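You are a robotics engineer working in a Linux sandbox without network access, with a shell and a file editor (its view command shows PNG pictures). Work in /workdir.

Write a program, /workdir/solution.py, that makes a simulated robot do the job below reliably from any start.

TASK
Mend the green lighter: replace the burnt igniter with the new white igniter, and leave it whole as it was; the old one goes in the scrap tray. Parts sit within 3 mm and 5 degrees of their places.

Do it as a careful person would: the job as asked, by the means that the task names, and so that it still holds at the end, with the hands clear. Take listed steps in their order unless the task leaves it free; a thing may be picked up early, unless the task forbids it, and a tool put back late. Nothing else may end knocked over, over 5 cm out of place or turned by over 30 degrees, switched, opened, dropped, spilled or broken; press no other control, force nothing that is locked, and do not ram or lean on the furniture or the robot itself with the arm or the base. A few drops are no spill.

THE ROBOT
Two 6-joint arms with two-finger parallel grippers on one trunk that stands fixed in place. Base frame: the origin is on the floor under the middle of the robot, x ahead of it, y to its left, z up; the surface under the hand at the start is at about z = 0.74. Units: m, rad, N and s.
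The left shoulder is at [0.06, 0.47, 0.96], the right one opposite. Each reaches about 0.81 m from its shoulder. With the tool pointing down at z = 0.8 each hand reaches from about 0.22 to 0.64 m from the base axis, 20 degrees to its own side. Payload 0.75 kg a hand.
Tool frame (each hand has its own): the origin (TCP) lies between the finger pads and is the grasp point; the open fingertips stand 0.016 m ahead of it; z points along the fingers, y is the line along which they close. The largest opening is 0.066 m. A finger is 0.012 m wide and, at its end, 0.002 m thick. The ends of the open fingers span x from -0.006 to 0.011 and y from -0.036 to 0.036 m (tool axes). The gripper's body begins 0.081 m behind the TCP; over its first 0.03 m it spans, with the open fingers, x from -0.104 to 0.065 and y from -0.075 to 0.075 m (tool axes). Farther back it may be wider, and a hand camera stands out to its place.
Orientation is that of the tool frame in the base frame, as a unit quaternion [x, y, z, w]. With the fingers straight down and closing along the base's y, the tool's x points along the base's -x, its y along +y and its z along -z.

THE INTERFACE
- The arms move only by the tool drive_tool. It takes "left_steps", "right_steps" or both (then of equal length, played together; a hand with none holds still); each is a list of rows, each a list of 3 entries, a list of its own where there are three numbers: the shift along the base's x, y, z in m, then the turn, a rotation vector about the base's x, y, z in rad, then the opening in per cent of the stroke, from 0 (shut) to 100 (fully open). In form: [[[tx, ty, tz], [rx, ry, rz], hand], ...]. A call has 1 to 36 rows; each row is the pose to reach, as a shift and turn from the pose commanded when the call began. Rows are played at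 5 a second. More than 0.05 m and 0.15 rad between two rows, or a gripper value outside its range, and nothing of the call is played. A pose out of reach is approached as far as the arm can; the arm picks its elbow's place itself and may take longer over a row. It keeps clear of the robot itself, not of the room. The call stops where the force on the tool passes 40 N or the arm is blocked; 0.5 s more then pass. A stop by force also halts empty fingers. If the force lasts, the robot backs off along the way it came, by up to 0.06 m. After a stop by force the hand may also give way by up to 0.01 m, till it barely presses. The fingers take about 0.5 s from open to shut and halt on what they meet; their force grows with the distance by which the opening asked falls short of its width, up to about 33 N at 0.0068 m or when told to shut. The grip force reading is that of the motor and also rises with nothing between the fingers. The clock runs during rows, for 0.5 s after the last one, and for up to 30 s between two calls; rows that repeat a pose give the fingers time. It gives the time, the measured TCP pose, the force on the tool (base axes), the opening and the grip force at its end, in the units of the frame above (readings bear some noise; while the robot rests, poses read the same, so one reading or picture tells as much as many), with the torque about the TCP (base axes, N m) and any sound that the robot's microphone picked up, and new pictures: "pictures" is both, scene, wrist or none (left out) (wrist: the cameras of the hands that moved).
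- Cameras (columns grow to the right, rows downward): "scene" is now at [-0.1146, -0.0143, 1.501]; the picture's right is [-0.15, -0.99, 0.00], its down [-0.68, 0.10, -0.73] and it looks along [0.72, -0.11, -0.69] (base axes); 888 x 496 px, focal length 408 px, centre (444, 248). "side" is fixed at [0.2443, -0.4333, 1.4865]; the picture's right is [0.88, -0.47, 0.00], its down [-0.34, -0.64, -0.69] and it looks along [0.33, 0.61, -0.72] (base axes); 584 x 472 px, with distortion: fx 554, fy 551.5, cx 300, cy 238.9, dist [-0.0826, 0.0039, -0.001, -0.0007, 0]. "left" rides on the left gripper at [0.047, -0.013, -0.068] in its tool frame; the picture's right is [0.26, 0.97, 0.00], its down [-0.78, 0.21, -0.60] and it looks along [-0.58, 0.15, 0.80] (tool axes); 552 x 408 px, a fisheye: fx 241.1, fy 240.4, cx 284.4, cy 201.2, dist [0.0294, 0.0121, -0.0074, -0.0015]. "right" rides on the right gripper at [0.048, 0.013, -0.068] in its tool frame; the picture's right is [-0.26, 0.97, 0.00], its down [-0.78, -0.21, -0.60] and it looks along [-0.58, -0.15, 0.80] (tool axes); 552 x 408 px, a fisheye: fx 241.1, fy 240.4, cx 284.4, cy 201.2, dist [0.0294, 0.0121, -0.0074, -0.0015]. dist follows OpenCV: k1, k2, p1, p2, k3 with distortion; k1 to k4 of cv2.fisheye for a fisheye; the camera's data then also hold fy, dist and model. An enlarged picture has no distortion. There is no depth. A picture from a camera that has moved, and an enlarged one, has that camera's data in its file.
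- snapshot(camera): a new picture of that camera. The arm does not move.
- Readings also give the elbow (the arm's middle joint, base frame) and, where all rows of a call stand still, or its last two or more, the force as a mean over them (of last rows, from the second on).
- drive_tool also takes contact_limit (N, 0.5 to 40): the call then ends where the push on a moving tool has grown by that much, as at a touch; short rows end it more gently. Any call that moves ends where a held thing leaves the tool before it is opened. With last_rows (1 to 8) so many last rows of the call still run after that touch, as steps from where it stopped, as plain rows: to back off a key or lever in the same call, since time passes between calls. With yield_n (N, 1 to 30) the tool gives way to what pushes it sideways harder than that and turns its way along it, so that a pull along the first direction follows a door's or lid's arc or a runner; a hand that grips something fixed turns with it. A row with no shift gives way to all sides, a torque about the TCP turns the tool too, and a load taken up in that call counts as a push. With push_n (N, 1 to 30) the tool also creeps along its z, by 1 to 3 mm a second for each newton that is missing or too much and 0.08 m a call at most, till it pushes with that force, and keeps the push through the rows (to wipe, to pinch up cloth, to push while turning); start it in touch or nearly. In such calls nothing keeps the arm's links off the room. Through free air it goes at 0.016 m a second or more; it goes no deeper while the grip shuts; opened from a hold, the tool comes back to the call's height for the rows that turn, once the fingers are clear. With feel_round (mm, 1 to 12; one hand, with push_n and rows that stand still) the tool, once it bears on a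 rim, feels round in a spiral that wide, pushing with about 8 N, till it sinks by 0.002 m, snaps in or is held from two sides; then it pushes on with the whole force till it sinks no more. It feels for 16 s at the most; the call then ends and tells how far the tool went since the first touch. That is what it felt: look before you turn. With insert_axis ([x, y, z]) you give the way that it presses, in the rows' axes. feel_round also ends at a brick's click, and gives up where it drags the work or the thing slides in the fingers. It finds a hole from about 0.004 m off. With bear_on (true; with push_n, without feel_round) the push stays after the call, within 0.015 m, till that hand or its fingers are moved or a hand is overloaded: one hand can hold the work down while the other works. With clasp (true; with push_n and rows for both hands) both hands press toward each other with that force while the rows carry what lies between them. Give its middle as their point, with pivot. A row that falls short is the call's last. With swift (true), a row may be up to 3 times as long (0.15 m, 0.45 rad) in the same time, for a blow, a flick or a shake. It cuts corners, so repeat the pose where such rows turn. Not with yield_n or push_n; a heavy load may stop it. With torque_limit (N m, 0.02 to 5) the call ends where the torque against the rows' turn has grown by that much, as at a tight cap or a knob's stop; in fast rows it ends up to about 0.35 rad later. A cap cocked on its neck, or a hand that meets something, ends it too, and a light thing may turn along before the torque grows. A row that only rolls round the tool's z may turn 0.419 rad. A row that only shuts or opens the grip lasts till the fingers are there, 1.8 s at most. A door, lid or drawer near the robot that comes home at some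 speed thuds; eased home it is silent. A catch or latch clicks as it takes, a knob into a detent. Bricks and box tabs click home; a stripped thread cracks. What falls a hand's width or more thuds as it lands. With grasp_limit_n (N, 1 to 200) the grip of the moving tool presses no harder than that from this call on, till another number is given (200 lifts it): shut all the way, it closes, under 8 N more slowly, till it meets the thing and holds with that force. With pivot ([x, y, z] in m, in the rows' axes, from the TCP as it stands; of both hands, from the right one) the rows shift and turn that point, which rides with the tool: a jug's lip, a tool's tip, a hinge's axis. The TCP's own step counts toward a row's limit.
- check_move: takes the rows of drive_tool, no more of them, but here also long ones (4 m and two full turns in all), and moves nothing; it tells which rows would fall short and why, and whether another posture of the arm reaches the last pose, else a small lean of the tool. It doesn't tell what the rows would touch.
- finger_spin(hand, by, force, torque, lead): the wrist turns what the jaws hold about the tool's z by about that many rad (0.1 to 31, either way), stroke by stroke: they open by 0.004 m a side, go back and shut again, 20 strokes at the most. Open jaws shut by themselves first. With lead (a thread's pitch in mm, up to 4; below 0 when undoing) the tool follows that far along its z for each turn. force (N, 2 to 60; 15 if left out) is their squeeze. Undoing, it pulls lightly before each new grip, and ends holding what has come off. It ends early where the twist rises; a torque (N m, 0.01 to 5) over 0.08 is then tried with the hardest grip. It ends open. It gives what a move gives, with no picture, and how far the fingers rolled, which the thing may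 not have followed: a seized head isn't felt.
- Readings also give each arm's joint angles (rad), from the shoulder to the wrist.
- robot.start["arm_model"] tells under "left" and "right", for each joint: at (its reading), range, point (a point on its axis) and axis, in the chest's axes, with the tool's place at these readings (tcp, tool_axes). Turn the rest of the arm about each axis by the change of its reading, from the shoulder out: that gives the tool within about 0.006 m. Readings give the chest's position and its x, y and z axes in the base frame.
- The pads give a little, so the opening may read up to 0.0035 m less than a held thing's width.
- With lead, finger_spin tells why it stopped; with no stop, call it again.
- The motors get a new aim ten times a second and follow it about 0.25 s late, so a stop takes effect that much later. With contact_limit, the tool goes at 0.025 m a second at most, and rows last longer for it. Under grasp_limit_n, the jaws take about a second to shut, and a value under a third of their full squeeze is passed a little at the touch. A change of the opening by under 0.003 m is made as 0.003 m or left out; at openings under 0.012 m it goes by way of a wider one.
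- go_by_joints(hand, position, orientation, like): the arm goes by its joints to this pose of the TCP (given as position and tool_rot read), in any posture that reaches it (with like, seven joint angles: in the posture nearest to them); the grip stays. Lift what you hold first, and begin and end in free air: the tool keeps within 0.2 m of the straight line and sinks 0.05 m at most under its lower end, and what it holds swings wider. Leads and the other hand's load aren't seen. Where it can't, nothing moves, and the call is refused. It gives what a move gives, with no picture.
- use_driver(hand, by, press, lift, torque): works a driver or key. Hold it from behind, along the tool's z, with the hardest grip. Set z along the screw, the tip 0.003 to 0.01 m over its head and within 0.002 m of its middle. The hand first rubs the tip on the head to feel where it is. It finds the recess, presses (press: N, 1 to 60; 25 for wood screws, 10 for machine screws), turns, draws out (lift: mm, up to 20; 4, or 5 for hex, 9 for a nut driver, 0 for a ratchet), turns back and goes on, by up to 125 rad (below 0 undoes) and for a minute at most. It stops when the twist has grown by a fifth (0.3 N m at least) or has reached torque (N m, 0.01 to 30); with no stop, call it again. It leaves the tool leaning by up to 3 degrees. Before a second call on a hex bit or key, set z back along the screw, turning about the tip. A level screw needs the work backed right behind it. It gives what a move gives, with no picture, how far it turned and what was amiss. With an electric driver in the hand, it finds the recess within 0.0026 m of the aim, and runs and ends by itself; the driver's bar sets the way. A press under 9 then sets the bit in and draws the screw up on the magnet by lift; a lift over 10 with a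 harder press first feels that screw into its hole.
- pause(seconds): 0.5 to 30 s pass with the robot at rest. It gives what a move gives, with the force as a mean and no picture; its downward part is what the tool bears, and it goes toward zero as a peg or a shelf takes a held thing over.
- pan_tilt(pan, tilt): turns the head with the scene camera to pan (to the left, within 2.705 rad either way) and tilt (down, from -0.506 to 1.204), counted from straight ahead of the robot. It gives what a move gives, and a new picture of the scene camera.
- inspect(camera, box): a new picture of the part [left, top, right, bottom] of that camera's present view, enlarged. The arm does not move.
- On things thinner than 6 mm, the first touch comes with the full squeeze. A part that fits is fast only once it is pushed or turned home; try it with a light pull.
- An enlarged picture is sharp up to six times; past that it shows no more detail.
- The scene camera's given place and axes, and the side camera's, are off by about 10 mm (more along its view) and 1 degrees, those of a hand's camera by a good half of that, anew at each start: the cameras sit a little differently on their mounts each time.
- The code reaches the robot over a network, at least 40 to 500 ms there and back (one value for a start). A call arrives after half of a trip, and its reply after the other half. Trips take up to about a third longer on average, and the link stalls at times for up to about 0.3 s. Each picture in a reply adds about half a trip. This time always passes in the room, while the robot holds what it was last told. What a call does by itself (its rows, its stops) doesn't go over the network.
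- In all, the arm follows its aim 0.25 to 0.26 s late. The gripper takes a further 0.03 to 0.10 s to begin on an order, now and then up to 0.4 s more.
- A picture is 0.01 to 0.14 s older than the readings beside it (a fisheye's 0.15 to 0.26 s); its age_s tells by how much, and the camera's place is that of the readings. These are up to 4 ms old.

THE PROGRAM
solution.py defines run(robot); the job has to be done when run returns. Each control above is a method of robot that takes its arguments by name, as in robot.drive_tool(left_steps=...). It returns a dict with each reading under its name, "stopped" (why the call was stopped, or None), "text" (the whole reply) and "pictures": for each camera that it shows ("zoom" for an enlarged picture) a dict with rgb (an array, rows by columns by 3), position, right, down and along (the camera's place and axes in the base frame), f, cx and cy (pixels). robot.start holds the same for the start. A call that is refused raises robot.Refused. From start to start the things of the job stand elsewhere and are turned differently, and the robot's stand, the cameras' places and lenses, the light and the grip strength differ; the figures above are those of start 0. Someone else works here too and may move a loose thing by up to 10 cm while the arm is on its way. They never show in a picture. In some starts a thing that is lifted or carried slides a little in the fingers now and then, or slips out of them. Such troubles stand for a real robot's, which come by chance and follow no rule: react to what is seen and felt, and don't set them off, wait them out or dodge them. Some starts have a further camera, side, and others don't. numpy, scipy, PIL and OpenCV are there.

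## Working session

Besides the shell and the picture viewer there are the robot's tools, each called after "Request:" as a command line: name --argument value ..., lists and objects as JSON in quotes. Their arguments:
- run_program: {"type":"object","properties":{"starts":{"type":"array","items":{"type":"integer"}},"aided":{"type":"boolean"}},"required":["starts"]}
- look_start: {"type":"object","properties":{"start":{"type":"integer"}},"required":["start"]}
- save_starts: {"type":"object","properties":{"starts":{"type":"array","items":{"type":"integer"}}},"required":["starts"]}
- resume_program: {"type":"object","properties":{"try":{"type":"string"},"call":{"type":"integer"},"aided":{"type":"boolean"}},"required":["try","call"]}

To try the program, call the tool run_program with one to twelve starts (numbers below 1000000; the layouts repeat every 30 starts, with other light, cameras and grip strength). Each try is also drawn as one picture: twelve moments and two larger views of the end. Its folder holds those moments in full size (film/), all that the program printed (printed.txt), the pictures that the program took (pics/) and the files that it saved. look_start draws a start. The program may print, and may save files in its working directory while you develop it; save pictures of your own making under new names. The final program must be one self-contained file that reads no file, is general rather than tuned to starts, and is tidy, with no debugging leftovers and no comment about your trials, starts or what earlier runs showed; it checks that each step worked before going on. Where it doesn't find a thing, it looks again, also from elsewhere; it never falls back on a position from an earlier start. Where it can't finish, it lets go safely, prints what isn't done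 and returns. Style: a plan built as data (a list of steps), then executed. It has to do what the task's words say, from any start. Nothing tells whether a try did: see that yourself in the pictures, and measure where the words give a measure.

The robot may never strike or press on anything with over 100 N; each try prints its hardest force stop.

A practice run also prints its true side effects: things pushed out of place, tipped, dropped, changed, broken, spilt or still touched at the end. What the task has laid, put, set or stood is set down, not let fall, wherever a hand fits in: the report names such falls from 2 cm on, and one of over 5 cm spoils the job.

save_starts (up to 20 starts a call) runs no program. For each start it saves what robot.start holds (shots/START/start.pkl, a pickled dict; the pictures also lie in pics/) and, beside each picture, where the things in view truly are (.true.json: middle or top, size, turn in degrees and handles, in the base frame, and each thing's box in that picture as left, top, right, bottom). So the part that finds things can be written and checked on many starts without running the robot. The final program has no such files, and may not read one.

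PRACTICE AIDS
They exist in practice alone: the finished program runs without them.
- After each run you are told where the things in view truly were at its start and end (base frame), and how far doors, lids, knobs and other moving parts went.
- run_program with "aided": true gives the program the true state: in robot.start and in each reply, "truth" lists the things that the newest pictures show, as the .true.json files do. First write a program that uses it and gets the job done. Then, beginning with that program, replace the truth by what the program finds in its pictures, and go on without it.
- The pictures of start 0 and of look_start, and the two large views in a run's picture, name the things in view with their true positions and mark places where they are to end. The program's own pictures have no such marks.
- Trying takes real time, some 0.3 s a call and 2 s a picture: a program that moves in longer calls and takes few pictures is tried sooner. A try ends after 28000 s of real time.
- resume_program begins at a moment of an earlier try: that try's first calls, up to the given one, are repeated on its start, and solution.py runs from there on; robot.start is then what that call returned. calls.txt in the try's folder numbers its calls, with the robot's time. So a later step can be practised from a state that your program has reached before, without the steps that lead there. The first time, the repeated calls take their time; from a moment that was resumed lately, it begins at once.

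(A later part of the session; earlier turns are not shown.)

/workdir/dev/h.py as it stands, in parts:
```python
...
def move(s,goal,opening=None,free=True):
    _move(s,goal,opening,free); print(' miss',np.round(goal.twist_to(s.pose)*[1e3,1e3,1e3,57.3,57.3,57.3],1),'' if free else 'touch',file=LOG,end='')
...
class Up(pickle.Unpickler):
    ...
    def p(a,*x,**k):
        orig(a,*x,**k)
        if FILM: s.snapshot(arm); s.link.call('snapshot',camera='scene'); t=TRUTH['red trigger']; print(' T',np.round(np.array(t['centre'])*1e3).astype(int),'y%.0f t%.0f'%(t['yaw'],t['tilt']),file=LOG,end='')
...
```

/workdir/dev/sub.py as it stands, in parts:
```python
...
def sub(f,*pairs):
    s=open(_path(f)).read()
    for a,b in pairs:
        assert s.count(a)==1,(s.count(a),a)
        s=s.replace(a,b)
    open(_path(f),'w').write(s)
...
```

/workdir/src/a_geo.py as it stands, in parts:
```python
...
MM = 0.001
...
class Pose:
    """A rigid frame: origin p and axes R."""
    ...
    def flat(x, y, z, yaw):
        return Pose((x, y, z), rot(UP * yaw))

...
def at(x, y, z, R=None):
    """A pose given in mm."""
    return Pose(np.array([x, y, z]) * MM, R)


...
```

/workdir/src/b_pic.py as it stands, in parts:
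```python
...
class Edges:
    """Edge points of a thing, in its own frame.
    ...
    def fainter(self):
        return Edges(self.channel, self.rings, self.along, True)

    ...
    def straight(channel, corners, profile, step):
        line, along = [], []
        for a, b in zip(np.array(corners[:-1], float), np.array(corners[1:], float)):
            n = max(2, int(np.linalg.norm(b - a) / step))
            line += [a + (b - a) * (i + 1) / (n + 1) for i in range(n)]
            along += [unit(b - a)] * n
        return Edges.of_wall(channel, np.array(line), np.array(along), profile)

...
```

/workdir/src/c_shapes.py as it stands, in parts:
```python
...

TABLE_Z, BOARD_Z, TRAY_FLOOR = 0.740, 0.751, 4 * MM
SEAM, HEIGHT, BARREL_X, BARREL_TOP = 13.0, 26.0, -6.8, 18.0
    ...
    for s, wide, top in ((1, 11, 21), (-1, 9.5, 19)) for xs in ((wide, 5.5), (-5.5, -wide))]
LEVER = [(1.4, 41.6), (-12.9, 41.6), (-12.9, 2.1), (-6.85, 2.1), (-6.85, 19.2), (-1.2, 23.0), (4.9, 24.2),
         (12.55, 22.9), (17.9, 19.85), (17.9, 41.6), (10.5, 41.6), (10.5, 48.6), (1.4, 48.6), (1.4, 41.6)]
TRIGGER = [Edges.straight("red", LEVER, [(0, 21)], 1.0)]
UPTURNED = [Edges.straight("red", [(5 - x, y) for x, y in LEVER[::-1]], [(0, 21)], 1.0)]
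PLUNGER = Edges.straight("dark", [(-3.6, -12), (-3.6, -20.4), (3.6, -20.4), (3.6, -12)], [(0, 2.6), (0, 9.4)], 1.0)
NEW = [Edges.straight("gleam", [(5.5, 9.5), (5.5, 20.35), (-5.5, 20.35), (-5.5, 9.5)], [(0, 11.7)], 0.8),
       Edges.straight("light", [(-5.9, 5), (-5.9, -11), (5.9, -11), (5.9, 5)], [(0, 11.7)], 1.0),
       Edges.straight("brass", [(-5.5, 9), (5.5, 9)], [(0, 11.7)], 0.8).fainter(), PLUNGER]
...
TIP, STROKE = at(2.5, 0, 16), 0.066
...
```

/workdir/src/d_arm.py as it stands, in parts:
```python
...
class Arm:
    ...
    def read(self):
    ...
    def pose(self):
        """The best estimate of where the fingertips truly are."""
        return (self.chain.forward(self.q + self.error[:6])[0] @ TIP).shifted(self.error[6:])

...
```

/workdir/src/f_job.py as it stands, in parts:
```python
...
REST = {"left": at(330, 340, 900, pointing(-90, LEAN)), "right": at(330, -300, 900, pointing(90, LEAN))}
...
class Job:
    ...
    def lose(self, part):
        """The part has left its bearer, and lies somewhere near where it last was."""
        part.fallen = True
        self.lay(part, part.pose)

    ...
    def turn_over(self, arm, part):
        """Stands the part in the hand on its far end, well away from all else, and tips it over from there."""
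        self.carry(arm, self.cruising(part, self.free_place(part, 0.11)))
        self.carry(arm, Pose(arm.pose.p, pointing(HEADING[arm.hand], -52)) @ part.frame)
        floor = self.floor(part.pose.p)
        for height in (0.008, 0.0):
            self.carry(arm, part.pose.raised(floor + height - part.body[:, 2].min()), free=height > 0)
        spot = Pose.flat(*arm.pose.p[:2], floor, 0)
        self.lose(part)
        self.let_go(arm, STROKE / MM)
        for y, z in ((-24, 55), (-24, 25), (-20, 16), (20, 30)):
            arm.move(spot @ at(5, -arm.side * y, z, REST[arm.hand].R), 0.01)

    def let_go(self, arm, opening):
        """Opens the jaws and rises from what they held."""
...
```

```bash
cd /workdir && cat src/a_geo.py src/b_pic.py
```

```text
"""Mends the green lighter: collar, cover and trigger off, igniter changed, all put back.

The joints are soft and their readings are off by degrees, so every move is aimed by the hand
cameras: outlines of the parts are fitted to the pictures, and one filter keeps track of the
parts and of the arms' errors. The job itself is the list PLAN at the end.
"""
import copy
import itertools
from collections import namedtuple

import cv2
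import numpy as np
from scipy.interpolate import CubicSpline
from scipy.linalg import block_diag
from scipy.ndimage import map_coordinates
from scipy.spatial import cKDTree
from scipy.spatial.transform import Rotation

MM = 0.001
UP = np.array([0.0, 0.0, 1.0])
HANDS = ("left", "right")


class Trouble(Exception):
    """Something didn't go as it should."""


# ---------------------------------------------------------------- geometry

def rot(vector):
    return Rotation.from_rotvec(vector).as_matrix()


def rotvec(matrix):
    return Rotation.from_matrix(matrix).as_rotvec()


def unit(v):
    return v / (np.linalg.norm(v, axis=-1, keepdims=True) + 1e-12)


class Pose:
    """A rigid frame: origin p and axes R."""

    def __init__(self, p=(0, 0, 0), R=None):
        self.p = np.array(p, float)
        self.R = np.eye(3) if R is None else np.array(R, float)

    @staticmethod
    def flat(x, y, z, yaw):
        return Pose((x, y, z), rot(UP * yaw))

    def __matmul__(self, other):
        return Pose(self.p + self.R @ other.p, self.R @ other.R)

    def __call__(self, points):
        return np.asarray(points, float) @ self.R.T + self.p

    def inv(self):
        return Pose(-self.R.T @ self.p, self.R.T)

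    def shifted(self, shift):
        return Pose(self.p + shift, self.R)

    def nudged(self, twist):
        return Pose(self.p + twist[:3], rot(twist[3:]) @ self.R)

    def twist_to(self, other):
        return np.r_[other.p - self.p, rotvec(other.R @ self.R.T)]

    def raised(self, height):
        return self.shifted(UP * height)

    @property
    def yaw(self):
        return np.arctan2(-self.R[0, 1], self.R[1, 1])

    @property
    def angle(self):
        return np.linalg.norm(rotvec(self.R))


def at(x, y, z, R=None):
    """A pose given in mm."""
    return Pose(np.array([x, y, z]) * MM, R)


def pointing(heading, lean):
    """Tool axes: fingers down, camera on the side of `heading`, fingertips leaning that way; in degrees."""
    return Rotation.from_euler("ZYX", [heading, -lean, 180], degrees=True).as_matrix()


class Chain:
    """Kinematics of one arm, from the robot's own arm model."""
    JOINTS = [0, 1, 3, 4, 5, 6]

    def __init__(self, model, chest):
        self.rest = np.array(model["at"])[self.JOINTS]
        self.range = np.array(model["range"])[self.JOINTS]
        self.points = np.array(model["point"])[self.JOINTS] + chest
        self.axes = unit(np.array(model["axis"])[self.JOINTS])
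        axes = Rotation.from_matrix(np.array(model["tool_axes"]).T).as_matrix()
        self.tool = Pose(np.array(model["tcp"]) + chest, axes)

    def forward(self, q):
        """The TCP's pose and its Jacobian."""
        link, axes, points = Pose(), [], []
        for point, axis, R in zip(self.points, self.axes, rot(self.axes * (q - self.rest)[:, None])):
            axes.append(link.R @ axis)
            points.append(link(point))
            link = link @ Pose(point - R @ point, R)
        tcp = link @ self.tool
        return tcp, np.vstack([np.cross(axes, tcp.p - points).T, np.transpose(axes)])

    def inverse(self, tcp, q):
        for _ in range(50):
            here, J = self.forward(q)
            miss = here.twist_to(tcp)
            if np.abs(miss).max() < 1e-6:
                break
            step = np.linalg.solve(J.T @ J + 1e-6 * np.eye(6), J.T @ miss)
            q = q + step / max(1.0, np.abs(step).max() / 0.3)
        return q


# ---------------------------------------------------------------- pictures

def sample(image, uv):
    return map_coordinates(image, [uv[..., 1], uv[..., 0]], order=1, mode="nearest")


class Edges:
    """Edge points of a thing, in its own frame.

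    Each point is a ring of candidates, of which the outermost one makes the outline from a given
    view. Seen from the camera, the picture's `channel` is higher to the left of the direction `along`.
    Faint edges are used where they show, but aren't missed where they don't.
    """

    def __init__(self, channel, rings, along, faint=False):
        self.channel, self.rings, self.along, self.faint = channel, rings, along, faint

    def fainter(self):
        return Edges(self.channel, self.rings, self.along, True)

    @staticmethod
    def of_wall(channel, line, along, profile):
        """A wall over a line in the plane, with a profile of (inset, height); in mm."""
        inward = along[:, ::-1] * [-1, 1]
        inset, height = np.transpose(profile)
        xy = line[:, None] + inward[:, None] * inset[:, None]
        rings = np.concatenate([xy, np.broadcast_to(height[:, None], xy[..., :1].shape)], -1)
        return Edges(channel, rings * MM, np.c_[along, np.zeros(len(along))])

    @staticmethod
    def curved(channel, knots, profile, step):
        knots = np.array(knots, float)
        length = np.r_[0, np.cumsum(np.linalg.norm(np.diff(knots, axis=0), axis=1))]
        curve, places = CubicSpline(length, knots, bc_type="natural"), np.arange(step / 2, length[-1], step)
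        return Edges.of_wall(channel, curve(places), unit(curve(places, 1)), profile)

    @staticmethod
    def straight(channel, corners, profile, step):
        line, along = [], []
        for a, b in zip(np.array(corners[:-1], float), np.array(corners[1:], float)):
            n = max(2, int(np.linalg.norm(b - a) / step))
            line += [a + (b - a) * (i + 1) / (n + 1) for i in range(n)]
            along += [unit(b - a)] * n
        return Edges.of_wall(channel, np.array(line), np.array(along), profile)

    def outline(self, pose, eye):
        """The outline's points and directions, for a thing at `pose` seen from `eye`."""
        rings, along = pose(self.rings), self.along @ pose.R.T
        sight = unit(rings - eye)
        outward = np.cross(sight.mean(1), along)
        return rings[np.arange(len(rings)), np.einsum("nkc,nc->nk", sight, outward).argmax(1)], along


def points_of(shape):
    return np.vstack([edges.rings.reshape(-1, 3) for edges in shape])


class Picture:
    """One picture with its camera; `pose` may be replaced by a better one."""

    def __init__(self, data):
        axes = np.stack([data["right"], data["down"], data["along"]], 1)
        self.pose = Pose(data["position"], Rotation.from_matrix(axes).as_matrix())
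        self.focal = np.array([data["f"], data.get("fy", data["f"])])
        self.centre = np.array([data["cx"], data["cy"]]) - 0.5
        self.fisheye = tuple(data["dist"]) if data.get("model") == "fisheye" else ()
        self.rgb = cv2.GaussianBlur(np.asarray(data["rgb"], np.float32), (0, 0), 0.7)
        self.clear = np.zeros(self.rgb.shape[:2], np.uint8)
        self.clear[3:-3, 3:-3] = 1
        if self.fisheye:
            v, u = np.indices(self.clear.shape)
            self.clear[np.hypot(u - self.centre[0], v - self.centre[1]) > 1.09 * self.focal[0]] = 0
        r, g, b = self.rgb.transpose(2, 0, 1)
        light, green = r + g + b, (g - 0.6 * r - 0.4 * b) / 6
        self.channels = {
            "green": green,
            "red": -green,
            "brass": (r - b) / 12,
            "gleam": (r - b) / 12 + light / 50,
            "cool": (b - r) / (light + 30) / 0.02,
            "light": light / 25,
            "dark": -light / 25,
        }
        self.bold = {**self.channels, "red": np.maximum(r - 2 * g + b, 40) / 12}  # for seeking: red, not just ungreen

    def _stretch(self, angle):
        return 1 + sum(k * angle ** (2 * i + 2) for i, k in enumerate(self.fisheye))

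    def project(self, points):
        X = (np.asarray(points) - self.pose.p) @ self.pose.R
        if not self.fisheye:
            return X[..., :2] / np.maximum(X[..., 2:], 1e-3) * self.focal + self.centre
        radius = np.hypot(X[..., 0], X[..., 1]) + 1e-12
        angle = np.minimum(np.arctan2(radius, X[..., 2]), 1.5)
        return X[..., :2] * (angle * self._stretch(angle) / radius)[..., None] * self.focal + self.centre

    def without(self, *bodies):
        """The same picture, with what lies behind these bodies (sets of points) marked as hidden."""
        view = copy.copy(self)
        view.clear = self.clear.copy()
        for points in bodies:
            hull = cv2.convexHull(np.round(self.project(points)).astype(np.int32))
            cv2.fillConvexPoly(view.clear, hull, 0)
            cv2.polylines(view.clear, [hull], True, 0, 4)
        return view

    def measure(self, edges, pose, reach):
        """Seeks the edges of a thing at `pose` within `reach` pixels.

        Gives, for each edge point in view: its place, the pixels per metre by which it would move
        across the edge, the pixels by which the picture's edge is off, and whether there is one.
        """
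        points, along = edges.outline(pose, self.pose.p)
        uv = self.project(points)
        seen = sample(self.clear, uv) > 0
        points, along, uv = points[seen], along[seen], uv[seen]
        tangent = unit(self.project(points + 1e-4 * along) - uv)
        normal = tangent[:, ::-1] * [-1, 1]
        slope = np.stack([((self.project(points + 1e-5 * e) - uv) * normal).sum(1) / 1e-5 for e in np.eye(3)], 1)
        steps = np.arange(-reach - 1.5, reach + 1.51, 0.5)
        line = uv[:, None] + steps[:, None] * normal[:, None]
        profile = sum(sample(self.channels[edges.channel], line + k * tangent[:, None]) for k in (-1, 0, 1)) / 3
        fall = (profile[:, :-4] - profile[:, 4:]) * sample(self.clear, line[:, 2:-2])
        n, best = np.arange(len(uv)), fall[:, 1:-1].argmax(1) + 1
        before, peak, after = fall[n, best - 1], fall[n, best], fall[n, best + 1]
        fine = np.clip(0.5 * (before - after) / np.minimum(before - 2 * peak + after, -1e-9), -1, 1)
        return points, slope, steps[best + 2] + 0.5 * fine, (peak > 1) & (peak >= np.maximum(before, after))

    def seek(self, shape, centre, radius, turn):
        """Where a thing lies flat within `radius` of `centre`, turned by up to `turn`: (score up to 1, pose).

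        The picture is redrawn as seen from above, and the outline is slid and turned over it.
        """
        shape = [edges for edges in shape if not edges.faint]
        own = points_of(shape)
        middle = (own.min(0) + own.max(0)) / 2
        size = np.linalg.norm((own - middle)[:, :2], axis=1).max()
        centre = centre + UP * middle[2]
        cell = max(size / 45, 0.5 * np.linalg.norm(centre - self.pose.p) / self.focal[0], 0.8 * MM)
        half, span = int(1.3 * size / cell) + 2, int(radius / cell)
        steps = np.arange(-half - span, half + span + 1) * cell
        grid = centre + np.stack(np.meshgrid(steps, steps, [0.0], indexing="ij"), -1)[:, :, 0]
        uv = self.project(grid)
        clear = np.float32(cv2.erode(sample(self.clear, uv), np.ones((3, 3))))
        slopes = {}
        for name in {edges.channel for edges in shape}:
            slope = np.stack(np.gradient(cv2.GaussianBlur(sample(self.bold[name], uv), (0, 0), 1.1)), -1)
            slopes[name] = np.float32(slope * clear[..., None] / np.sqrt((slope ** 2).sum(-1, keepdims=True) + 0.36))
        count, best = sum(len(edges.rings) for edges in shape), (-1.0, None)
        for yaw in np.linspace(-turn, turn, int(turn * size / cell) + 4):
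            pose = Pose.flat(*centre, yaw) @ Pose(-middle)
            needed = np.zeros((2 * half + 1, 2 * half + 1), np.float32)
            stencils = {name: np.zeros((*needed.shape, 2), np.float32) for name in slopes}
            for edges in shape:
                points, along = edges.outline(pose, self.pose.p)
                sight = points - self.pose.p
                points = self.pose.p + sight * (centre[2] - self.pose.p[2]) / sight[:, 2:]
                i, j = np.clip(np.round((points - centre)[:, :2] / cell).astype(int) + half, 0, 2 * half).T
                np.add.at(stencils[edges.channel], (i, j), along[:, 1::-1] * [-1, 1] / count)
                np.add.at(needed, (i, j), 1 / count)
            score = sum(cv2.matchTemplate(slopes[name], stencils[name], cv2.TM_CCORR) for name in slopes)
            score /= np.maximum(cv2.matchTemplate(clear, needed, cv2.TM_CCORR), 0.7)
            i, j = np.unravel_index(score.argmax(), score.shape)
            if score[i, j] > best[0]:
                best = (score[i, j], pose.shifted([(i - span) * cell, (j - span) * cell, 0]))
        return best
```

```bash
cd /workdir && cat src/d_arm.py src/e_est.py; cat dev/h.py dev/mk.sh dev/final.sh
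```

```text
# ---------------------------------------------------------------- the arms

class Arm:
    """One arm, steered joint by joint.

    Each joint comes to rest off its command by a part due to its load and a part due to friction
    against its last motion. Both are learnt from where the moves end, and added to the next commands.
    """
    COMPLIANCE = np.array([1 / 150, 1 / 200, 1 / 400, 0, 0, 0])
    LEAST_STEP = np.array([0.6, 0.5, 1.5, 1, 1, 1]) / 1000
    SCATTER = np.array([0.9, 1.6, 3, 4, 3.5, 4]) / 1000
    FRICTION = np.array([2.2, 22, 5, 0.5, 0.5, 0.5]) / 1000
    FRICTION_DOUBT = np.array([0.7, 5, 2, 1, 1, 1]) / 1000
    LOAD_DOUBT = np.array([10, 15, 10, 40, 20, 40]) / 1000
    LOAD_DRIFT = np.array([8, 20, 20, 80, 30, 80]) / 1000

    def __init__(self, link, hand):
        self.link, self.hand, self.side = link, hand, 1 if hand == "left" else -1
        self.chain = Chain(link.reply["arm_model"][hand], np.array(link.reply["chest position"]))
        self.error, self.mount = np.zeros(9), MOUNT[hand]
        self.read()
        self.opening = min(self.width, STROKE)
        self.lag = np.c_[np.zeros(6), self.FRICTION]
        self.restart()

    def read(self):
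        reply, hand = self.link.reply, self.hand
        tcp = Pose(reply[hand + "_position"], Rotation.from_quat(reply[hand + "_tool_rot"]).as_matrix())
        q = np.array(reply[hand + "_joint angles"])[Chain.JOINTS]
        here, J = self.chain.forward(q)
        weight = np.array([80, 80, 80, 0.3, 0.3, 0.3])
        self.q = q + np.linalg.solve(J.T * weight @ J + np.eye(6), J.T * weight @ here.twist_to(tcp))
        self.width, self.effort = reply[hand + "_grip_width"], np.linalg.norm(reply[hand + "_contact_force"])

    def restart(self):
        """At the start and after a stop, the robot's command is the pose that it reads."""
        self.command, self.anchor = self.q.copy(), None
        self.doubt = np.c_[self.LOAD_DOUBT, self.FRICTION_DOUBT][..., None] ** 2 * np.eye(2)

    @property
    def pose(self):
        """The best estimate of where the fingertips truly are."""
        return (self.chain.forward(self.q + self.error[:6])[0] @ TIP).shifted(self.error[6:])

    @property
    def fingers(self):
        """The fingers and the rail that they run on, cut into convex pieces."""
        pose, heights = self.pose, np.arange(0, 0.085, 0.012)
        pieces = [pose(RAIL + [0, y, 0]) for y in np.arange(-0.07, 0.08, 0.02)]
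        for side in (-1, 1):
            cuts = [finger_section(self.width, side, up, 0.6 * max(0, up - 0.035)) for up in heights]
            pieces += [pose(np.vstack(pair)) for pair in zip(cuts, cuts[1:])]
        return pieces

    def joints_for(self, pose, near):
        """The readings at which the fingertips have this pose; None if it is out of reach."""
        tcp = pose.shifted(-self.error[6:]) @ TIP.inv()
        q = self.chain.inverse(tcp, near + self.error[:6])
        solved = np.abs(self.chain.forward(q)[0].twist_to(tcp)).max() < 1e-4
        q, (lowest, highest) = q - self.error[:6], self.chain.range.T
        bent = q[4] > 0.15  # a straight wrist would flip over
        return q if solved and bent and np.all((lowest + 0.05 < q) & (q < highest - 0.05)) else None

    def roll_for(self, pose):
        """About how far the wrist is rolled at this pose: the angle from the hand's camera to the shoulder."""
        inward, heading = self.chain.points[0] - pose.p, np.cross(UP, pose.R[:, 1])
        return np.arctan2(np.cross(heading, inward)[2], heading @ inward)

    def reaches(self, pose):
        return self.joints_for(pose, np.r_[self.q[:3], 0, 1.2, -self.side * self.roll_for(pose)]) is not None

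    def way_to(self, goal):
        """The twist that takes the fingertips to a pose: the long way round, if the wrist would pass its end."""
        twist = self.pose.twist_to(goal)
        if (self.roll_for(goal) - self.roll_for(self.pose)) * twist[5] > 1:
            twist[3:] -= 2 * np.pi * unit(twist[3:])
        return twist

    def play(self, commands, opening=None, rest=1):
        """Runs through joint commands, and then stands still for `rest` rows."""
        self.opening = self.opening if opening is None else opening
        path = [self.command]
        for q in commands:
            gap = self.chain.forward(path[-1])[0].twist_to(self.chain.forward(q)[0])
            n = int(max(np.linalg.norm(gap[:3]) / 0.04, np.linalg.norm(gap[3:]) / 0.125)) + 1
            path += list(np.linspace(path[-1], q, n + 1)[1:])
        path = path[1:] + path[-1:] * rest
        for first in range(0, len(path), 36):
            origin, part = self.chain.forward(self.command)[0], path[first:first + 36]
            twists = [origin.twist_to(self.chain.forward(q)[0]).round(4) for q in part]
            rows = [[twist[:3].tolist(), twist[3:].tolist(), 100 * self.opening / STROKE] for twist in twists]
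            self.link.call("drive_tool", **{self.hand + "_steps": rows})
            self.command = self.chain.inverse(origin.nudged(twists[-1]), part[-1])

    def move(self, goal, opening=None, free=True):
        """Takes the fingertips to a pose in a straight line; `free` says that nothing is touched on the way."""
        start, twist, q0 = self.pose, self.way_to(goal), self.q
        n = int(max(np.linalg.norm(twist[:3]) / 0.025, np.linalg.norm(twist[3:]) / 0.11)) + 1
        q, lead, heading, commands = q0, self.command - q0, np.zeros(6), []
        for i in range(1, n + 1):
            target = self.joints_for(start.nudged(twist * i / n), q)
            if target is None:
                raise Trouble(f"the {self.hand} hand can't reach there")
            turns = np.abs(target - q) > self.LEAST_STEP
            heading = np.where(turns, np.sign(target - q), heading)
            lead = np.where(turns, self.lag[:, 0] + self.lag[:, 1] * heading, lead)
            q = np.where(turns, target, q)
            commands.append(q + lead)
        self.anchor = None
        self.play(commands, opening)
        self.doubt[:, 0, 0] += (self.LOAD_DRIFT * np.abs(self.q - q0).max()) ** 2 + (0.2 * self.SCATTER) ** 2
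        if free:
            self._learn(heading)

    def _learn(self, heading):
        """One Kalman step for each joint that was moved."""
        terms = np.c_[heading != 0, heading]
        surprise = (self.command - self.q - (self.lag * terms).sum(1)) * terms[:, 0]
        self.doubt[:, 0, 0] += np.maximum(np.abs(surprise) - 4 * self.SCATTER, 0) ** 2
        spread = np.einsum("jab,jb->ja", self.doubt, terms)
        gain = spread / ((spread * terms).sum(1) + self.SCATTER ** 2)[:, None]
        self.lag += gain * surprise[:, None]
        self.doubt -= gain[:, :, None] * spread[:, None]

    def push(self, force):
        """The three big joints push this force, from the place where the pushing began."""
        self.anchor = self.q if self.anchor is None else self.anchor
        torque = self.chain.forward(self.anchor)[1][:3].T @ force
        lead = self.lag[:, 0] + self.lag[:, 1] * np.clip(torque, -1, 1) + torque * self.COMPLIANCE
        self.play([np.where(self.COMPLIANCE > 0, self.anchor + lead, self.command)])

    def relax(self):
        """Ends a push."""
        if self.anchor is not None:
            self.anchor = None
            self.push(np.zeros(3))
            self.anchor = None

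    def jaws(self, opening):
        self.relax()
        self.play([self.command], opening, rest=4)


class Link:
    """The robot, with its last readings and the sounds heard."""

    def __init__(self, robot):
        self.robot, self.reply, self.sounds = robot, robot.start, []
        self.arms = [Arm(self, hand) for hand in HANDS]

    def call(self, control, **arguments):
        try:
            reply = getattr(self.robot, control)(**arguments)
        except self.robot.Refused as refusal:
            raise Trouble(f"{control} was refused: {refusal}") from None
        self.sounds += [line for line in reply["text"].splitlines() if line.startswith("heard")]
        if "left_position" in reply:
            self.reply = reply
            for arm in self.arms:
                arm.read()
        if reply["stopped"]:
            for arm in self.arms:
                arm.restart()
            raise Trouble(f"a move was stopped: {reply['stopped']}")
        return reply

    def heard(self, sound):
        return any(sound in line for line in self.sounds)


# ---------------------------------------------------------------- where things are

def robust_fit(A, y, weight, information, pull, scale):
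    """Least squares with a prior, giving little weight to residuals beyond `scale`."""
    x = np.zeros(A.shape[1])
    for s in (scale, scale / 2, scale / 4, scale / 8):
        w = weight / (1 + ((A @ x - y) / max(s, 0.5)) ** 2) ** 2
        total = A.T @ (A * w[:, None]) + information
        x = np.linalg.solve(total, A.T @ (w * y) + pull)
    return x, total


def find_mount(picture, hand, width):
    """The hand camera's pose in the fingertips' frame, from the fingers' outline; None if they aren't found."""
    edges, nominal = finger_edges(width), MOUNT[hand]
    points, picture.pose = edges.rings[::3, 0], nominal
    normal = unit(picture.project(points + 1e-4 * edges.along[::3]) - picture.project(points))[:, ::-1] * [-1, 1]
    light = np.log(cv2.GaussianBlur(picture.rgb.sum(2), (0, 0), 1.2) + 60)
    span = np.arange(-14, 15) * MM
    shifts = np.stack(np.meshgrid(span, span, span[::2]), -1).reshape(-1, 3) @ nominal.R.T
    uv = picture.project(points - shifts[:, None])
    score = np.clip(sample(light, uv + 2 * normal) - sample(light, uv - 2 * normal), -0.4, 0.4).mean(1)
    picture.pose = nominal.shifted(shifts[score.argmax()])
    information = np.diag(1 / np.array([0.02] * 3 + [0.05] * 3) ** 2)
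    for reach in (4, 3, 2, 2):
        X, slope, off, found = picture.measure(edges, Pose(), reach)
        A = -np.c_[slope, np.cross(X - picture.pose.p, slope)]
        x, _ = robust_fit(A, off, found, information, information @ picture.pose.twist_to(nominal), reach)
        picture.pose = picture.pose.nudged(x)
    return picture.pose if np.mean(found & (np.abs(off) < 0.6)) > 0.6 else None


class Part:
    """A thing whose pose is tracked: in the room, or relative to the hand or the part that bears it.

    `foot` is the height of its underside in its own frame, `seat` its place in the lighter, and `from_afar`
    its shape for the head's camera, where that differs. A `fallen` part may lie askew, and show any of its `faces`.
    """

    def __init__(self, name, shape, grip=None, foot=0.0, seat=None, from_afar=None, faces=None):
        self.name, self.shape, self.grip, self.foot, self.seat = name, shape, grip, foot * MM, seat
        self.from_afar, self.faces, self.frame, self.bearer, self.fallen = from_afar, faces, None, None, False

    @property
    def pose(self):
        return self.bearer.pose @ self.frame if self.bearer else self.frame

    @property
    def held(self):
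        return isinstance(self.bearer, Arm)

    @property
    def body(self):
        return self.pose(points_of(self.shape))

    @property
    def middle(self):
        """The middle of its plain outline, in its own frame."""
        points = points_of([edges for edges in self.shape if not edges.faint])
        return (points.min(0) + points.max(0)) / 2

    def attach(self, bearer, pose):
        self.frame, self.bearer = bearer.pose.inv() @ pose, bearer


class Tracker:
    """One Kalman filter over the errors of the arms' readings and the parts' poses."""
    ARM_ERROR = np.array([0.012, 0.012, 0.015, 0.04, 0.04, 0.04, 0.002, 0.002, 0.002])
    ARM_DRIFT = np.array([0.001, 0.002, 0.002, 0.004, 0.004, 0.004, 0.001, 0.001, 0.001])

    def __init__(self, arms, parts):
        self.arms, self.parts = arms, parts
        self.slots = {arm: slice(9 * i, 9 * i + 9) for i, arm in enumerate(arms)}
        self.slots.update({part: slice(18 + 6 * i, 24 + 6 * i) for i, part in enumerate(parts)})
        self.cov = np.diag(np.r_[self.ARM_ERROR, self.ARM_ERROR, np.full(6 * len(parts), 0.01)] ** 2)
        self.seen_from = {arm: arm.q.copy() for arm in arms}

    def _reset(self, part, spread):
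        slot = self.slots[part]
        self.cov[slot], self.cov[:, slot] = 0, 0
        self.cov[slot, slot] = np.diag(np.square(spread))

    def lay(self, part, pose, floor, shift=0.003, turn=0.03):
        """The part lies on a floor at this height, within about `shift` and `turn` of the pose."""
        part.frame, part.bearer = Pose.flat(*pose.p[:2], floor - part.foot, pose.yaw), None
        self._reset(part, [shift, shift, *((0.005, 0.1, 0.15) if part.fallen else (2e-4, 1e-3, 2e-3)), turn])

    def hold(self, part, arm):
        """The part moves with the hand from now on."""
        part.attach(arm, part.pose)
        part.fallen = False
        self._reset(part, [0.001] * 3 + [0.02] * 3)

    def loosen(self, part, shift):
        """The part may have moved by about this much: on its floor, or mostly along the pads that hold it."""
        normal, play, twist = (part.bearer.pose.R[:, 1], 0.3, 0.5) if part.held else (UP, 0.0, 2.0)
        across = np.outer(normal, normal)
        along = np.eye(3) - across
        turn = twist * shift / np.ptp(points_of(part.shape), axis=0).max()
        slot = self.slots[part]
        self.cov[slot, slot] += block_diag((along + play ** 2 * across) * shift ** 2,
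                                           (across + play ** 2 * along) * turn ** 2)

    def _rows(self, points, slope, camera, part):
        """How each measured edge offset depends on the filter's state."""
        A = np.zeros((len(points), len(self.cov)))
        A[:, self.slots[part]] = np.c_[slope, np.cross(points - part.pose.p, slope)]
        for arm, sign in [(camera, -1)] + [(part.bearer, 1)] * part.held:
            tcp, J = arm.chain.forward(arm.q + arm.error[:6])
            A[:, self.slots[arm]] += sign * np.c_[np.c_[slope, np.cross(points - tcp.p, slope)] @ J, slope]
        return A

    def _apply(self, x):
        for part in self.parts:
            twist = x[self.slots[part]].reshape(2, 3)
            if part.held:
                part.frame = part.frame.nudged((twist @ part.bearer.pose.R).ravel())
            elif part.frame and not part.bearer:
                part.frame = part.frame.nudged(twist.ravel())
        for arm in self.arms:
            arm.error = arm.error + x[self.slots[arm]]

    def fit(self, camera, picture, part, reach, least):
        """Fits the part to a picture of this arm's camera, seeking its edges within `reach` pixels.

        Says whether the share `least` of the edges in view was found in a likely pose; if not, nothing is changed.
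        """
        for arm in self.arms:
            moved = min(np.abs(arm.q - self.seen_from[arm]).max(), 1.0)
            self.cov[self.slots[arm], self.slots[arm]] += np.diag(self.ARM_DRIFT ** 2) * (0.01 + moved)
            self.seen_from[arm] = arm.q.copy()
        errors, frames = [arm.error for arm in self.arms], [other.frame for other in self.parts]
        information, change = np.linalg.inv(self.cov), np.zeros(len(self.cov))
        for r in [r for r in (48, 34, 24, 16, 11, 8, 6, 4, 3) if r <= reach] + [2, 2]:
            picture.pose = camera.pose @ camera.mount
            measured = [picture.measure(edges, part.pose, r) for edges in part.shape]
            points, slope, off, found = map(np.concatenate, zip(*measured))
            A = self._rows(points, slope, camera, part)
            x, total = robust_fit(A, off, found * 1.0, information, -information @ change, r)
            self._apply(x)
            change += x
        plain = np.repeat([not edges.faint for edges in part.shape], [len(m[0]) for m in measured])
        good = np.sum(plain & found & (np.abs(A @ x - off) < 1.0))
        self.quality = good / max(1, plain.sum()), good, change @ information @ change
        if good >= max(12, least * plain.sum()) and change @ information @ change < 80:
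            self.cov = np.linalg.inv(total)
            return True
        for arm, error in zip(self.arms, errors):
            arm.error = error
        for other, frame in zip(self.parts, frames):
            other.frame = frame
        return False


# ------------- dev harness
import pickle, os, time, io
np.set_printoptions(linewidth=200,formatter=dict(float=lambda x:'%.1f'%x,int=lambda x:'%d'%x))
def fmt(p): return '%s%s'%(np.round(p.p*1e3,1),np.round(np.degrees(rotvec(p.R)),1))
LOG=open('log.txt','w'); LOOKS=[]; NC=[0]; TRUTH={}; RAW=[]
def log(*a): print('',file=LOG); print(*a,file=LOG,flush=True,end='')
_call=Link.call
def call(s,c,**k):
    NC[0]+=1
    class Spy:
        Refused=s.robot.Refused
        def __getattr__(_,n):
            def f(**kk):
                r=getattr(robot,n)(**kk); s.last=r; return r
            return f
    robot=s.robot; s.robot=Spy(); s.last=None
    try: return _call(s,c,**k)
    finally:
        s.robot=robot; r=s.last
        if r:
            for t in r.get('truth',[]):
                if 'centre' in t: TRUTH[t['name']]=t
            extra=[l[:150] for l in r['text'].splitlines() if not l.startswith(('stops so','left','right','chest','head','time','truth','pict'))]
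            if c=='drive_tool':
                a=s.arms['right_steps' in k]; h=a.hand
                print('\n  #%d t%.0f %s n%d tip%s F%s w%.1f %s'%(NC[0],r['time_s'],h[0].upper(),len(k[h+'_steps']),np.round(a.pose.p*1e3,1),np.round(r[h+'_contact_force']).astype(int),a.width*1e3,' '.join(extra)),end='',file=LOG)
            elif c=='snapshot': s.pos=list(r['pictures'][k['camera']]['position']); s.n=NC[0]
Link.call=call
_play=Arm.play
def play(s,*a,**k):
    _play(s,*a,**k); print(' e%s'%np.round((s.command-s.q)*1e3).astype(int),file=LOG,end='')
Arm.play=play
_move=Arm.move
def move(s,goal,opening=None,free=True):
    _move(s,goal,opening,free); print(' miss',np.round(goal.twist_to(s.pose)*[1e3,1e3,1e3,57.3,57.3,57.3],1),'' if free else 'touch',file=LOG,end='')
Arm.move=move
_fit=Tracker.fit
def fit(s,a,pic,part,reach,least):
    rel=a.pose.inv()@part.pose; t0=a.pose; ok=_fit(s,a,pic,part,reach,least); d=(a.pose@rel).twist_to(part.pose)*[1e3,1e3,1e3,57.3,57.3,57.3]
    log('    fit[%d] #%d %s %s%s r%d %s %.2f n%d chi%.0f d%s tipd%s'%(len(LOOKS),a.link.n,a.hand[0].upper(),part.name,'(held)'*part.held,reach,'ok' if ok else 'NO',*s.quality,np.round(d,1),np.round((a.pose.p-t0.p)*1e3,1)),fmt(part.pose) if ok and part.name!='board' else '')
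    c=a.pose@a.mount
    LOOKS.append(dict(hand=a.hand,position=a.link.pos,n=a.link.n,cam=(c.p,c.R),clear=np.packbits(pic.clear),part=part.name,pose=(part.pose.p,part.pose.R),shape=[(e.channel,e.rings,e.along,e.faint) for e in part.shape],truth=dict(TRUTH)))
    return ok
Tracker.fit=fit
_seek=Job.seek
def seek(s,pic,part,c,r,h=0.0):
    p=_seek(s,pic,part,c,r,h); log('    seek %s %.2f'%(part.name,s.score),fmt(p) if p else None); return p
Job.seek=seek
_mount=find_mount
def find_mount(p,h,w):
    m=_mount(p,h,w); log('    mount',h,m and fmt(MOUNT[h].inv()@m)); return m
_lift=Job.lift; _let=Job.let_go
def note(s):
    if hasattr(s,'miss'): log('   SEAT',s.miss[0]*1e3,fmt(s.miss[1])); del s.miss; truth()
def lift(s,a): note(s); _lift(s,a)
def let_go(s,a,o): note(s); _let(s,a,o)
Job.lift=lift; Job.let_go=let_go
def truth():
    log('   TRUTH',*['%s %s y%.0f t%.0f |'%(n[:9],np.round(np.array(t['centre'])*1e3).astype(int),t['yaw'],t['tilt']) for n,t in TRUTH.items() if 'gas l' not in n])
class Pk(pickle.Pickler):
    def persistent_id(s,o):
        for n in ('Pose','Part','Arm','Link','Job','Tracker','Chain','Edges','Grip'):
            if o is globals()[n]: return n
class Up(pickle.Unpickler):
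    def persistent_load(s,n): return globals()[n]
def save(job,name):
    l=job.link; keep=l.robot,l.reply,l.last; l.robot=l.reply=l.last=None
    Pk(open(name,'wb')).dump((job,NC[0])); l.robot,l.reply,l.last=keep
def load(robot,name):
    job,NC[0]=Up(open('/workdir/runs/'+name,'rb')).load(); job.link.robot=robot; job.link.reply=robot.start
    for p in job.parts: p.faces=(TRIGGER,UPTURNED) if p is job.trigger else None
    job.left.side,job.right.side=1,-1
    return job
RESUME=None; LAST=99; PATCH=lambda job:None
def run(robot):
    job,first=(load(robot,'%s/state%d.pkl'%RESUME),RESUME[1]) if RESUME else (Job(robot),0)
    PATCH(job); job.link.last=None; t0=time.process_time(); marks=[]
    try:
        for number,(title,skill,*arguments) in enumerate(PLAN):
            if number<first: continue
            save(job,'state%d.pkl'%number); marks.append('%d@%d'%(number,NC[0]))
            if number>LAST: break
            job.link.sounds.clear(); CARRY[:]=0,number
            for _ in range(ATTEMPTS):
                log('=== %d %s (call %d)'%(number,title,NC[0]))
                trouble=attempt(skill,job,*arguments); truth()
                if hasattr(job,'off'): log('   off',fmt(job.off)); del job.off
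                if hasattr(job,'force'): log('   force',job.force); marks.append('f%d'%job.force); del job.force
                if not trouble: break
                print('TROUBLE',number,'call',NC[0],trouble[:160]); log('!!! TROUBLE',trouble)
                for _ in range(3):
                    t=attempt(job.regroup)
                    if not t: break
                    print('  regroup:',t[:100]); log('!!! regroup',t)
            else:
                attempt(job.withdraw); print('NOT DONE',number); break
        else: print('MENDED')
    finally:
        pickle.dump(LOOKS,open('looks.pkl','wb')); print(*marks,'cpu %.0f'%(time.process_time()-t0))
# slips on purpose: SLIP={step:(nth carry in that step, how)}; how = 'drop'
SLIP={}; CARRY=[0,None]
_carry=Job.carry
def carry(s,arm,pose,free=True):
    CARRY[0]+=1; k=(CARRY[1],CARRY[0])
    if k in SLIP:
        part=s.load(arm); start=part.pose; t=SLIP.pop(k); log('### SLIP',part.name,t)
        arm.move(start.nudged(start.twist_to(pose)*t)@part.frame.inv(),free=free); w=arm.width
        arm.play([arm.command],min(STROKE,w+0.008),rest=2); arm.play([arm.command],0.0,rest=4); truth()
        raise Trouble('dropped on purpose')
    return _carry(s,arm,pose,free)
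Job.carry=carry
def shove(job,hand,name,dx,dy,yaw=0):
    """test: lay a part elsewhere without the program knowing"""
    arm,part=job.alone(hand),getattr(job,name); before=part.pose
    if name=='collar':
        job.locate(arm,job.lighter); job.locate(arm,part); job.take(arm,part); job.tracker.hold(part,arm); job.slide_collar([-140,-160,-180]); job.lift(arm)
    else: job.pick(arm,part)
    goal=Pose.flat(before.p[0]+dx*MM,before.p[1]+dy*MM,0,np.radians(yaw)); job.set_down(arm,goal); job.lay(part,before); truth()
def once(name,fn):
    """test: replace a Job method for its first call"""
    orig=getattr(Job,name)
    def f(s,*a):
        setattr(Job,name,orig); return fn(s,orig,*a)
    setattr(Job,name,f)
def pickrun(robot,cands):
    """choose the saved state whose try matches this start"""
    for run,step in cands:
        job,_=Up(open('/workdir/runs/%s/state%d.pkl'%(run,step),'rb')).load()
        q=np.array(robot.start['right_joint angles'])[Chain.JOINTS]; l=np.array(robot.start['left_joint angles'])[Chain.JOINTS]
        yield np.abs(job.right.q-q).sum()+np.abs(job.left.q-l).sum(),(run,step)
_run=run
def run(robot):
    global RESUME
    if isinstance(RESUME,list): RESUME=min(pickrun(robot,RESUME))[1]; print('resumed',RESUME)
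    _run(robot)
def flip(job,x,y,yaw):
    """test: lay the trigger upside down there"""
    global LEAN; job.link.last=None; arm,part=job.alone('right'),job.trigger
    for n in range(4):
        LEAN=35; job.pick(arm,part); LEAN=24
        arm.move(at(400,-280,840,pointing(120,20))); arm.move(at(400,-280,840,pointing(120,-105))); arm.move(at(400,-280,825,pointing(120,-105)))
        job.lose(part); job.grips.pop(arm); arm.jaws(0.05); arm.move(at(400,-280,850,pointing(120,0)))
        job.locate(arm,part); truth(); print('flipped:',part.shape is UPTURNED,fmt(part.pose))
        if part.shape is UPTURNED: break
    job.take(arm,part); job.tracker.hold(part,arm); job.look(arm,part); job.lift(arm)
    job.set_down(arm,Pose.flat(x*MM,y*MM,0,np.radians(yaw))); job.lose(part); job.locate(arm,part); truth(); save(job,'state99.pkl'); print('laid at call',NC[0])
_turn=Job.turn_over
def turn_over(s,arm,part):
    orig=Arm.play
    def p(a,*x,**k):
        orig(a,*x,**k)
        if FILM: s.snapshot(arm); s.link.call('snapshot',camera='scene'); t=TRUTH['red trigger']; print(' T',np.round(np.array(t['centre'])*1e3).astype(int),'y%.0f t%.0f'%(t['yaw'],t['tilt']),file=LOG,end='')
    Arm.play=p
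    try: _turn(s,arm,part)
    finally: Arm.play=orig
Job.turn_over=turn_over; FILM=False
def slipped(j,name,x,y):
    """test: go on just after a slip"""
    j.link.last=None
    for a in j.arms: a.read(); a.restart()
    part=getattr(j,name); j.lay(part,at(x,y,0)); part.fallen=True; j.let_go(j.right,12)
#!/bin/bash
# usage: mk.sh ['python lines']
cd /workdir; cat src/[a-f]_*.py dev/h.py > solution.py; for f in "$@"; do echo "$f" >> solution.py; done; python3 -m py_compile solution.py
#!/bin/bash
cd /workdir; cat src/[a-f]_*.py | grep -v -E '^\s+self\.(quality|score|off|miss|force) = ' > solution.py; python3 -m py_compile solution.py
```

```bash
cd /workdir && cat > /tmp/e.py <<'EOF'
exec(open('/workdir/dev/sub.py').read())
sub('src/c_shapes.py',
('''LEVER = [(1.4, 41.6), (-12.9, 41.6), (-12.9, 2.1), (-6.85, 2.1), (-6.85, 19.2), (-1.2, 23.0), (4.9, 24.2),
         (12.55, 22.9), (17.9, 19.85), (17.9, 41.6), (10.5, 41.6), (10.5, 48.6), (1.4, 48.6), (1.4, 41.6)]
TRIGGER = [Edges.straight("red", LEVER, [(0, 21)], 1.0)]
UPTURNED = [Edges.straight("red", [(5 - x, y) for x, y in LEVER[::-1]], [(0, 21)], 1.0)]
''','''LEVER = [(1.4, 41.6), (-12.9, 41.6), (-12.9, 2.1), (-6.85, 2.1), (-6.85, 19.2), (-1.2, 23.0), (4.9, 24.2),
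         (12.55, 22.9), (17.9, 19.85), (17.9, 41.6), (10.5, 41.6)]
TAB = [(10.5, 41.6), (10.5, 48.6), (1.4, 48.6), (1.4, 41.6)]
TRIGGER = [Edges.straight("red", LEVER + TAB[1:], [(0, 21)], 1.0)]
UPTURNED = [Edges.straight("red", mirrored(LEVER + LEVER[:1]), [(0, 21)], 1.0),
            Edges.straight("red", mirrored(TAB), [(0, 9)], 1.0).fainter()]
'''),
('''TABLE_Z, BOARD_Z, TRAY_FLOOR''','''def mirrored(corners, middle=2.5):
    return [(2 * middle - x, y) for x, y in corners[::-1]]


TABLE_Z, BOARD_Z, TRAY_FLOOR'''))
sub('src/f_job.py',
('''"""Stands the part in the hand on its far end, well away from all else, and tips it over from there."""''',
 '''"""Stands the trigger on its tab, well away from all else; from there it tips over onto its right face."""'''),
('''        spot = Pose.flat(*arm.pose.p[:2], floor, 0)
        self.lose(part)
        self.let_go(arm, STROKE / MM)
        for y, z in ((-24, 55), (-24, 25), (-20, 16), (20, 30)):
            arm.move(spot @ at(5, -arm.side * y, z, REST[arm.hand].R), 0.01)
''','''        self.lose(part)
        self.let_go(arm, STROKE / MM)
'''))
EOF
python3 /tmp/e.py; cat dev/sub.py; grep -n "mirrored" src/*.py; sed -n 1,16p src/c_shapes.py; awk 'length>120' src/*.py; ls runs | tail -12; tail -3 runs/094_start96/printed.txt
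```

```text
def _path(f): return '/workdir/'+(f if '/' in f else 'src/'+f)
def sub(f,*pairs):
    s=open(_path(f)).read()
    for a,b in pairs:
        assert s.count(a)==1,(s.count(a),a)
        s=s.replace(a,b)
    open(_path(f),'w').write(s)
def between(f,a,b,new):
    s=open(_path(f)).read(); i=s.index(a); j=s.index(b,i)
    open(_path(f),'w').write(s[:i]+new+s[j:])
src/c_shapes.py:11:def mirrored(corners, middle=2.5):
src/c_shapes.py:40:UPTURNED = [Edges.straight("red", mirrored(LEVER + LEVER[:1]), [(0, 21)], 1.0),
src/c_shapes.py:41:            Edges.straight("red", mirrored(TAB), [(0, 9)], 1.0).fainter()]


# ---------------------------------------------------------------- the things' shapes
# In mm. The lighter's y points to its tail, its x to the trigger's side, and z is counted from the
# surface that it lies on; the cover and the trigger share its frame when they are in place.

def box(x, y, middle=0.0):
    return [(a, b + middle) for a, b in ((-x, -y), (x, -y), (x, y), (-x, y), (-x, -y))]


def mirrored(corners, middle=2.5):
    return [(2 * middle - x, y) for x, y in corners[::-1]]


TABLE_Z, BOARD_Z, TRAY_FLOOR = 0.740, 0.751, 4 * MM
SEAM, HEIGHT, BARREL_X, BARREL_TOP = 13.0, 26.0, -6.8, 18.0
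084_start97
084_start98
085_start96
086_start96
087_start96
088_start96
089_start96
090_start96
091_start96
092_start96
093_start96
094_start96
laid at call 328
TROUBLE 8 call 386 the trigger lay upside down
8@328 9@429 cpu 7
```

```bash
cd /workdir && bash dev/mk.sh "RESUME=('094_start96',8)" 'LAST=8;FILM=True' && tail -3 solution.py && python3 -c "
import solution as s
print(len(s.UPTURNED[0].rings), len(s.TRIGGER[0].rings))"; ls runs/094_start96
```

```text
    part=getattr(j,name); j.lay(part,at(x,y,0)); part.fallen=True; j.let_go(j.right,12)
RESUME=('094_start96',8)
LAST=8;FILM=True
138 152
calls.txt
film
film.png
log.txt
looks.pkl
pics
printed.txt
solution.py
state8.pkl
state9.pkl
state99.pkl
```

Request:
resume_program --try "094_start96" --call 328 --aided true

```text
start 96: the program ran to its end; ended at 540 s after 78 calls; force stops 0; side effects: gl shell was pushed out of place; picture: runs/095_start96/film.png
truly, at the start (base frame, m): white igniter middle [0.485, 0.285, 0.757], turned -90.0 degrees; red trigger middle [0.574, 0.172, 0.764], turned -90.0 degrees; green case cover middle [0.572, 0.202, 0.771], turned -90.0 degrees; nose collar middle [0.565, 0.116, 0.764], turned 88.0 degrees; scrap tray top [0.485, -0.135, 0.755], turned -90.0 degrees; scrap tray middle [0.485, -0.135, 0.762], turned -90.0 degrees; gas lighter board middle [0.555, 0.12, 0.745], turned -90.0 degrees; green lighter middle [0.572, 0.146, 0.76], turned -90.0 degrees
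truly, at the end (base frame, m): gas tank middle [0.365, 0.068, 0.752], turned -93.0 degrees; white igniter middle [0.376, 0.023, 0.755], turned -92.0 degrees; red trigger middle [0.371, -0.016, 0.753], turned -92.0 degrees; green case cover middle [0.372, 0.21, 0.746], turned -90.0 degrees; nose collar middle [0.355, -0.164, 0.752], turned 1.0 degrees; burnt igniter middle [0.488, -0.132, 0.761], turned -90.0 degrees; scrap tray top [0.49, -0.134, 0.755], turned -91.0 degrees; green lighter middle [0.368, -0.041, 0.749], turned -92.0 degrees; scrap tray middle [0.49, -0.134, 0.762], turned -91.0 degrees; gas lighter board middle [0.555, 0.12, 0.745], turned -90.0 degrees
TROUBLE 8 call 374 the trigger lay upside down
8@328 9@406 cpu 7
```

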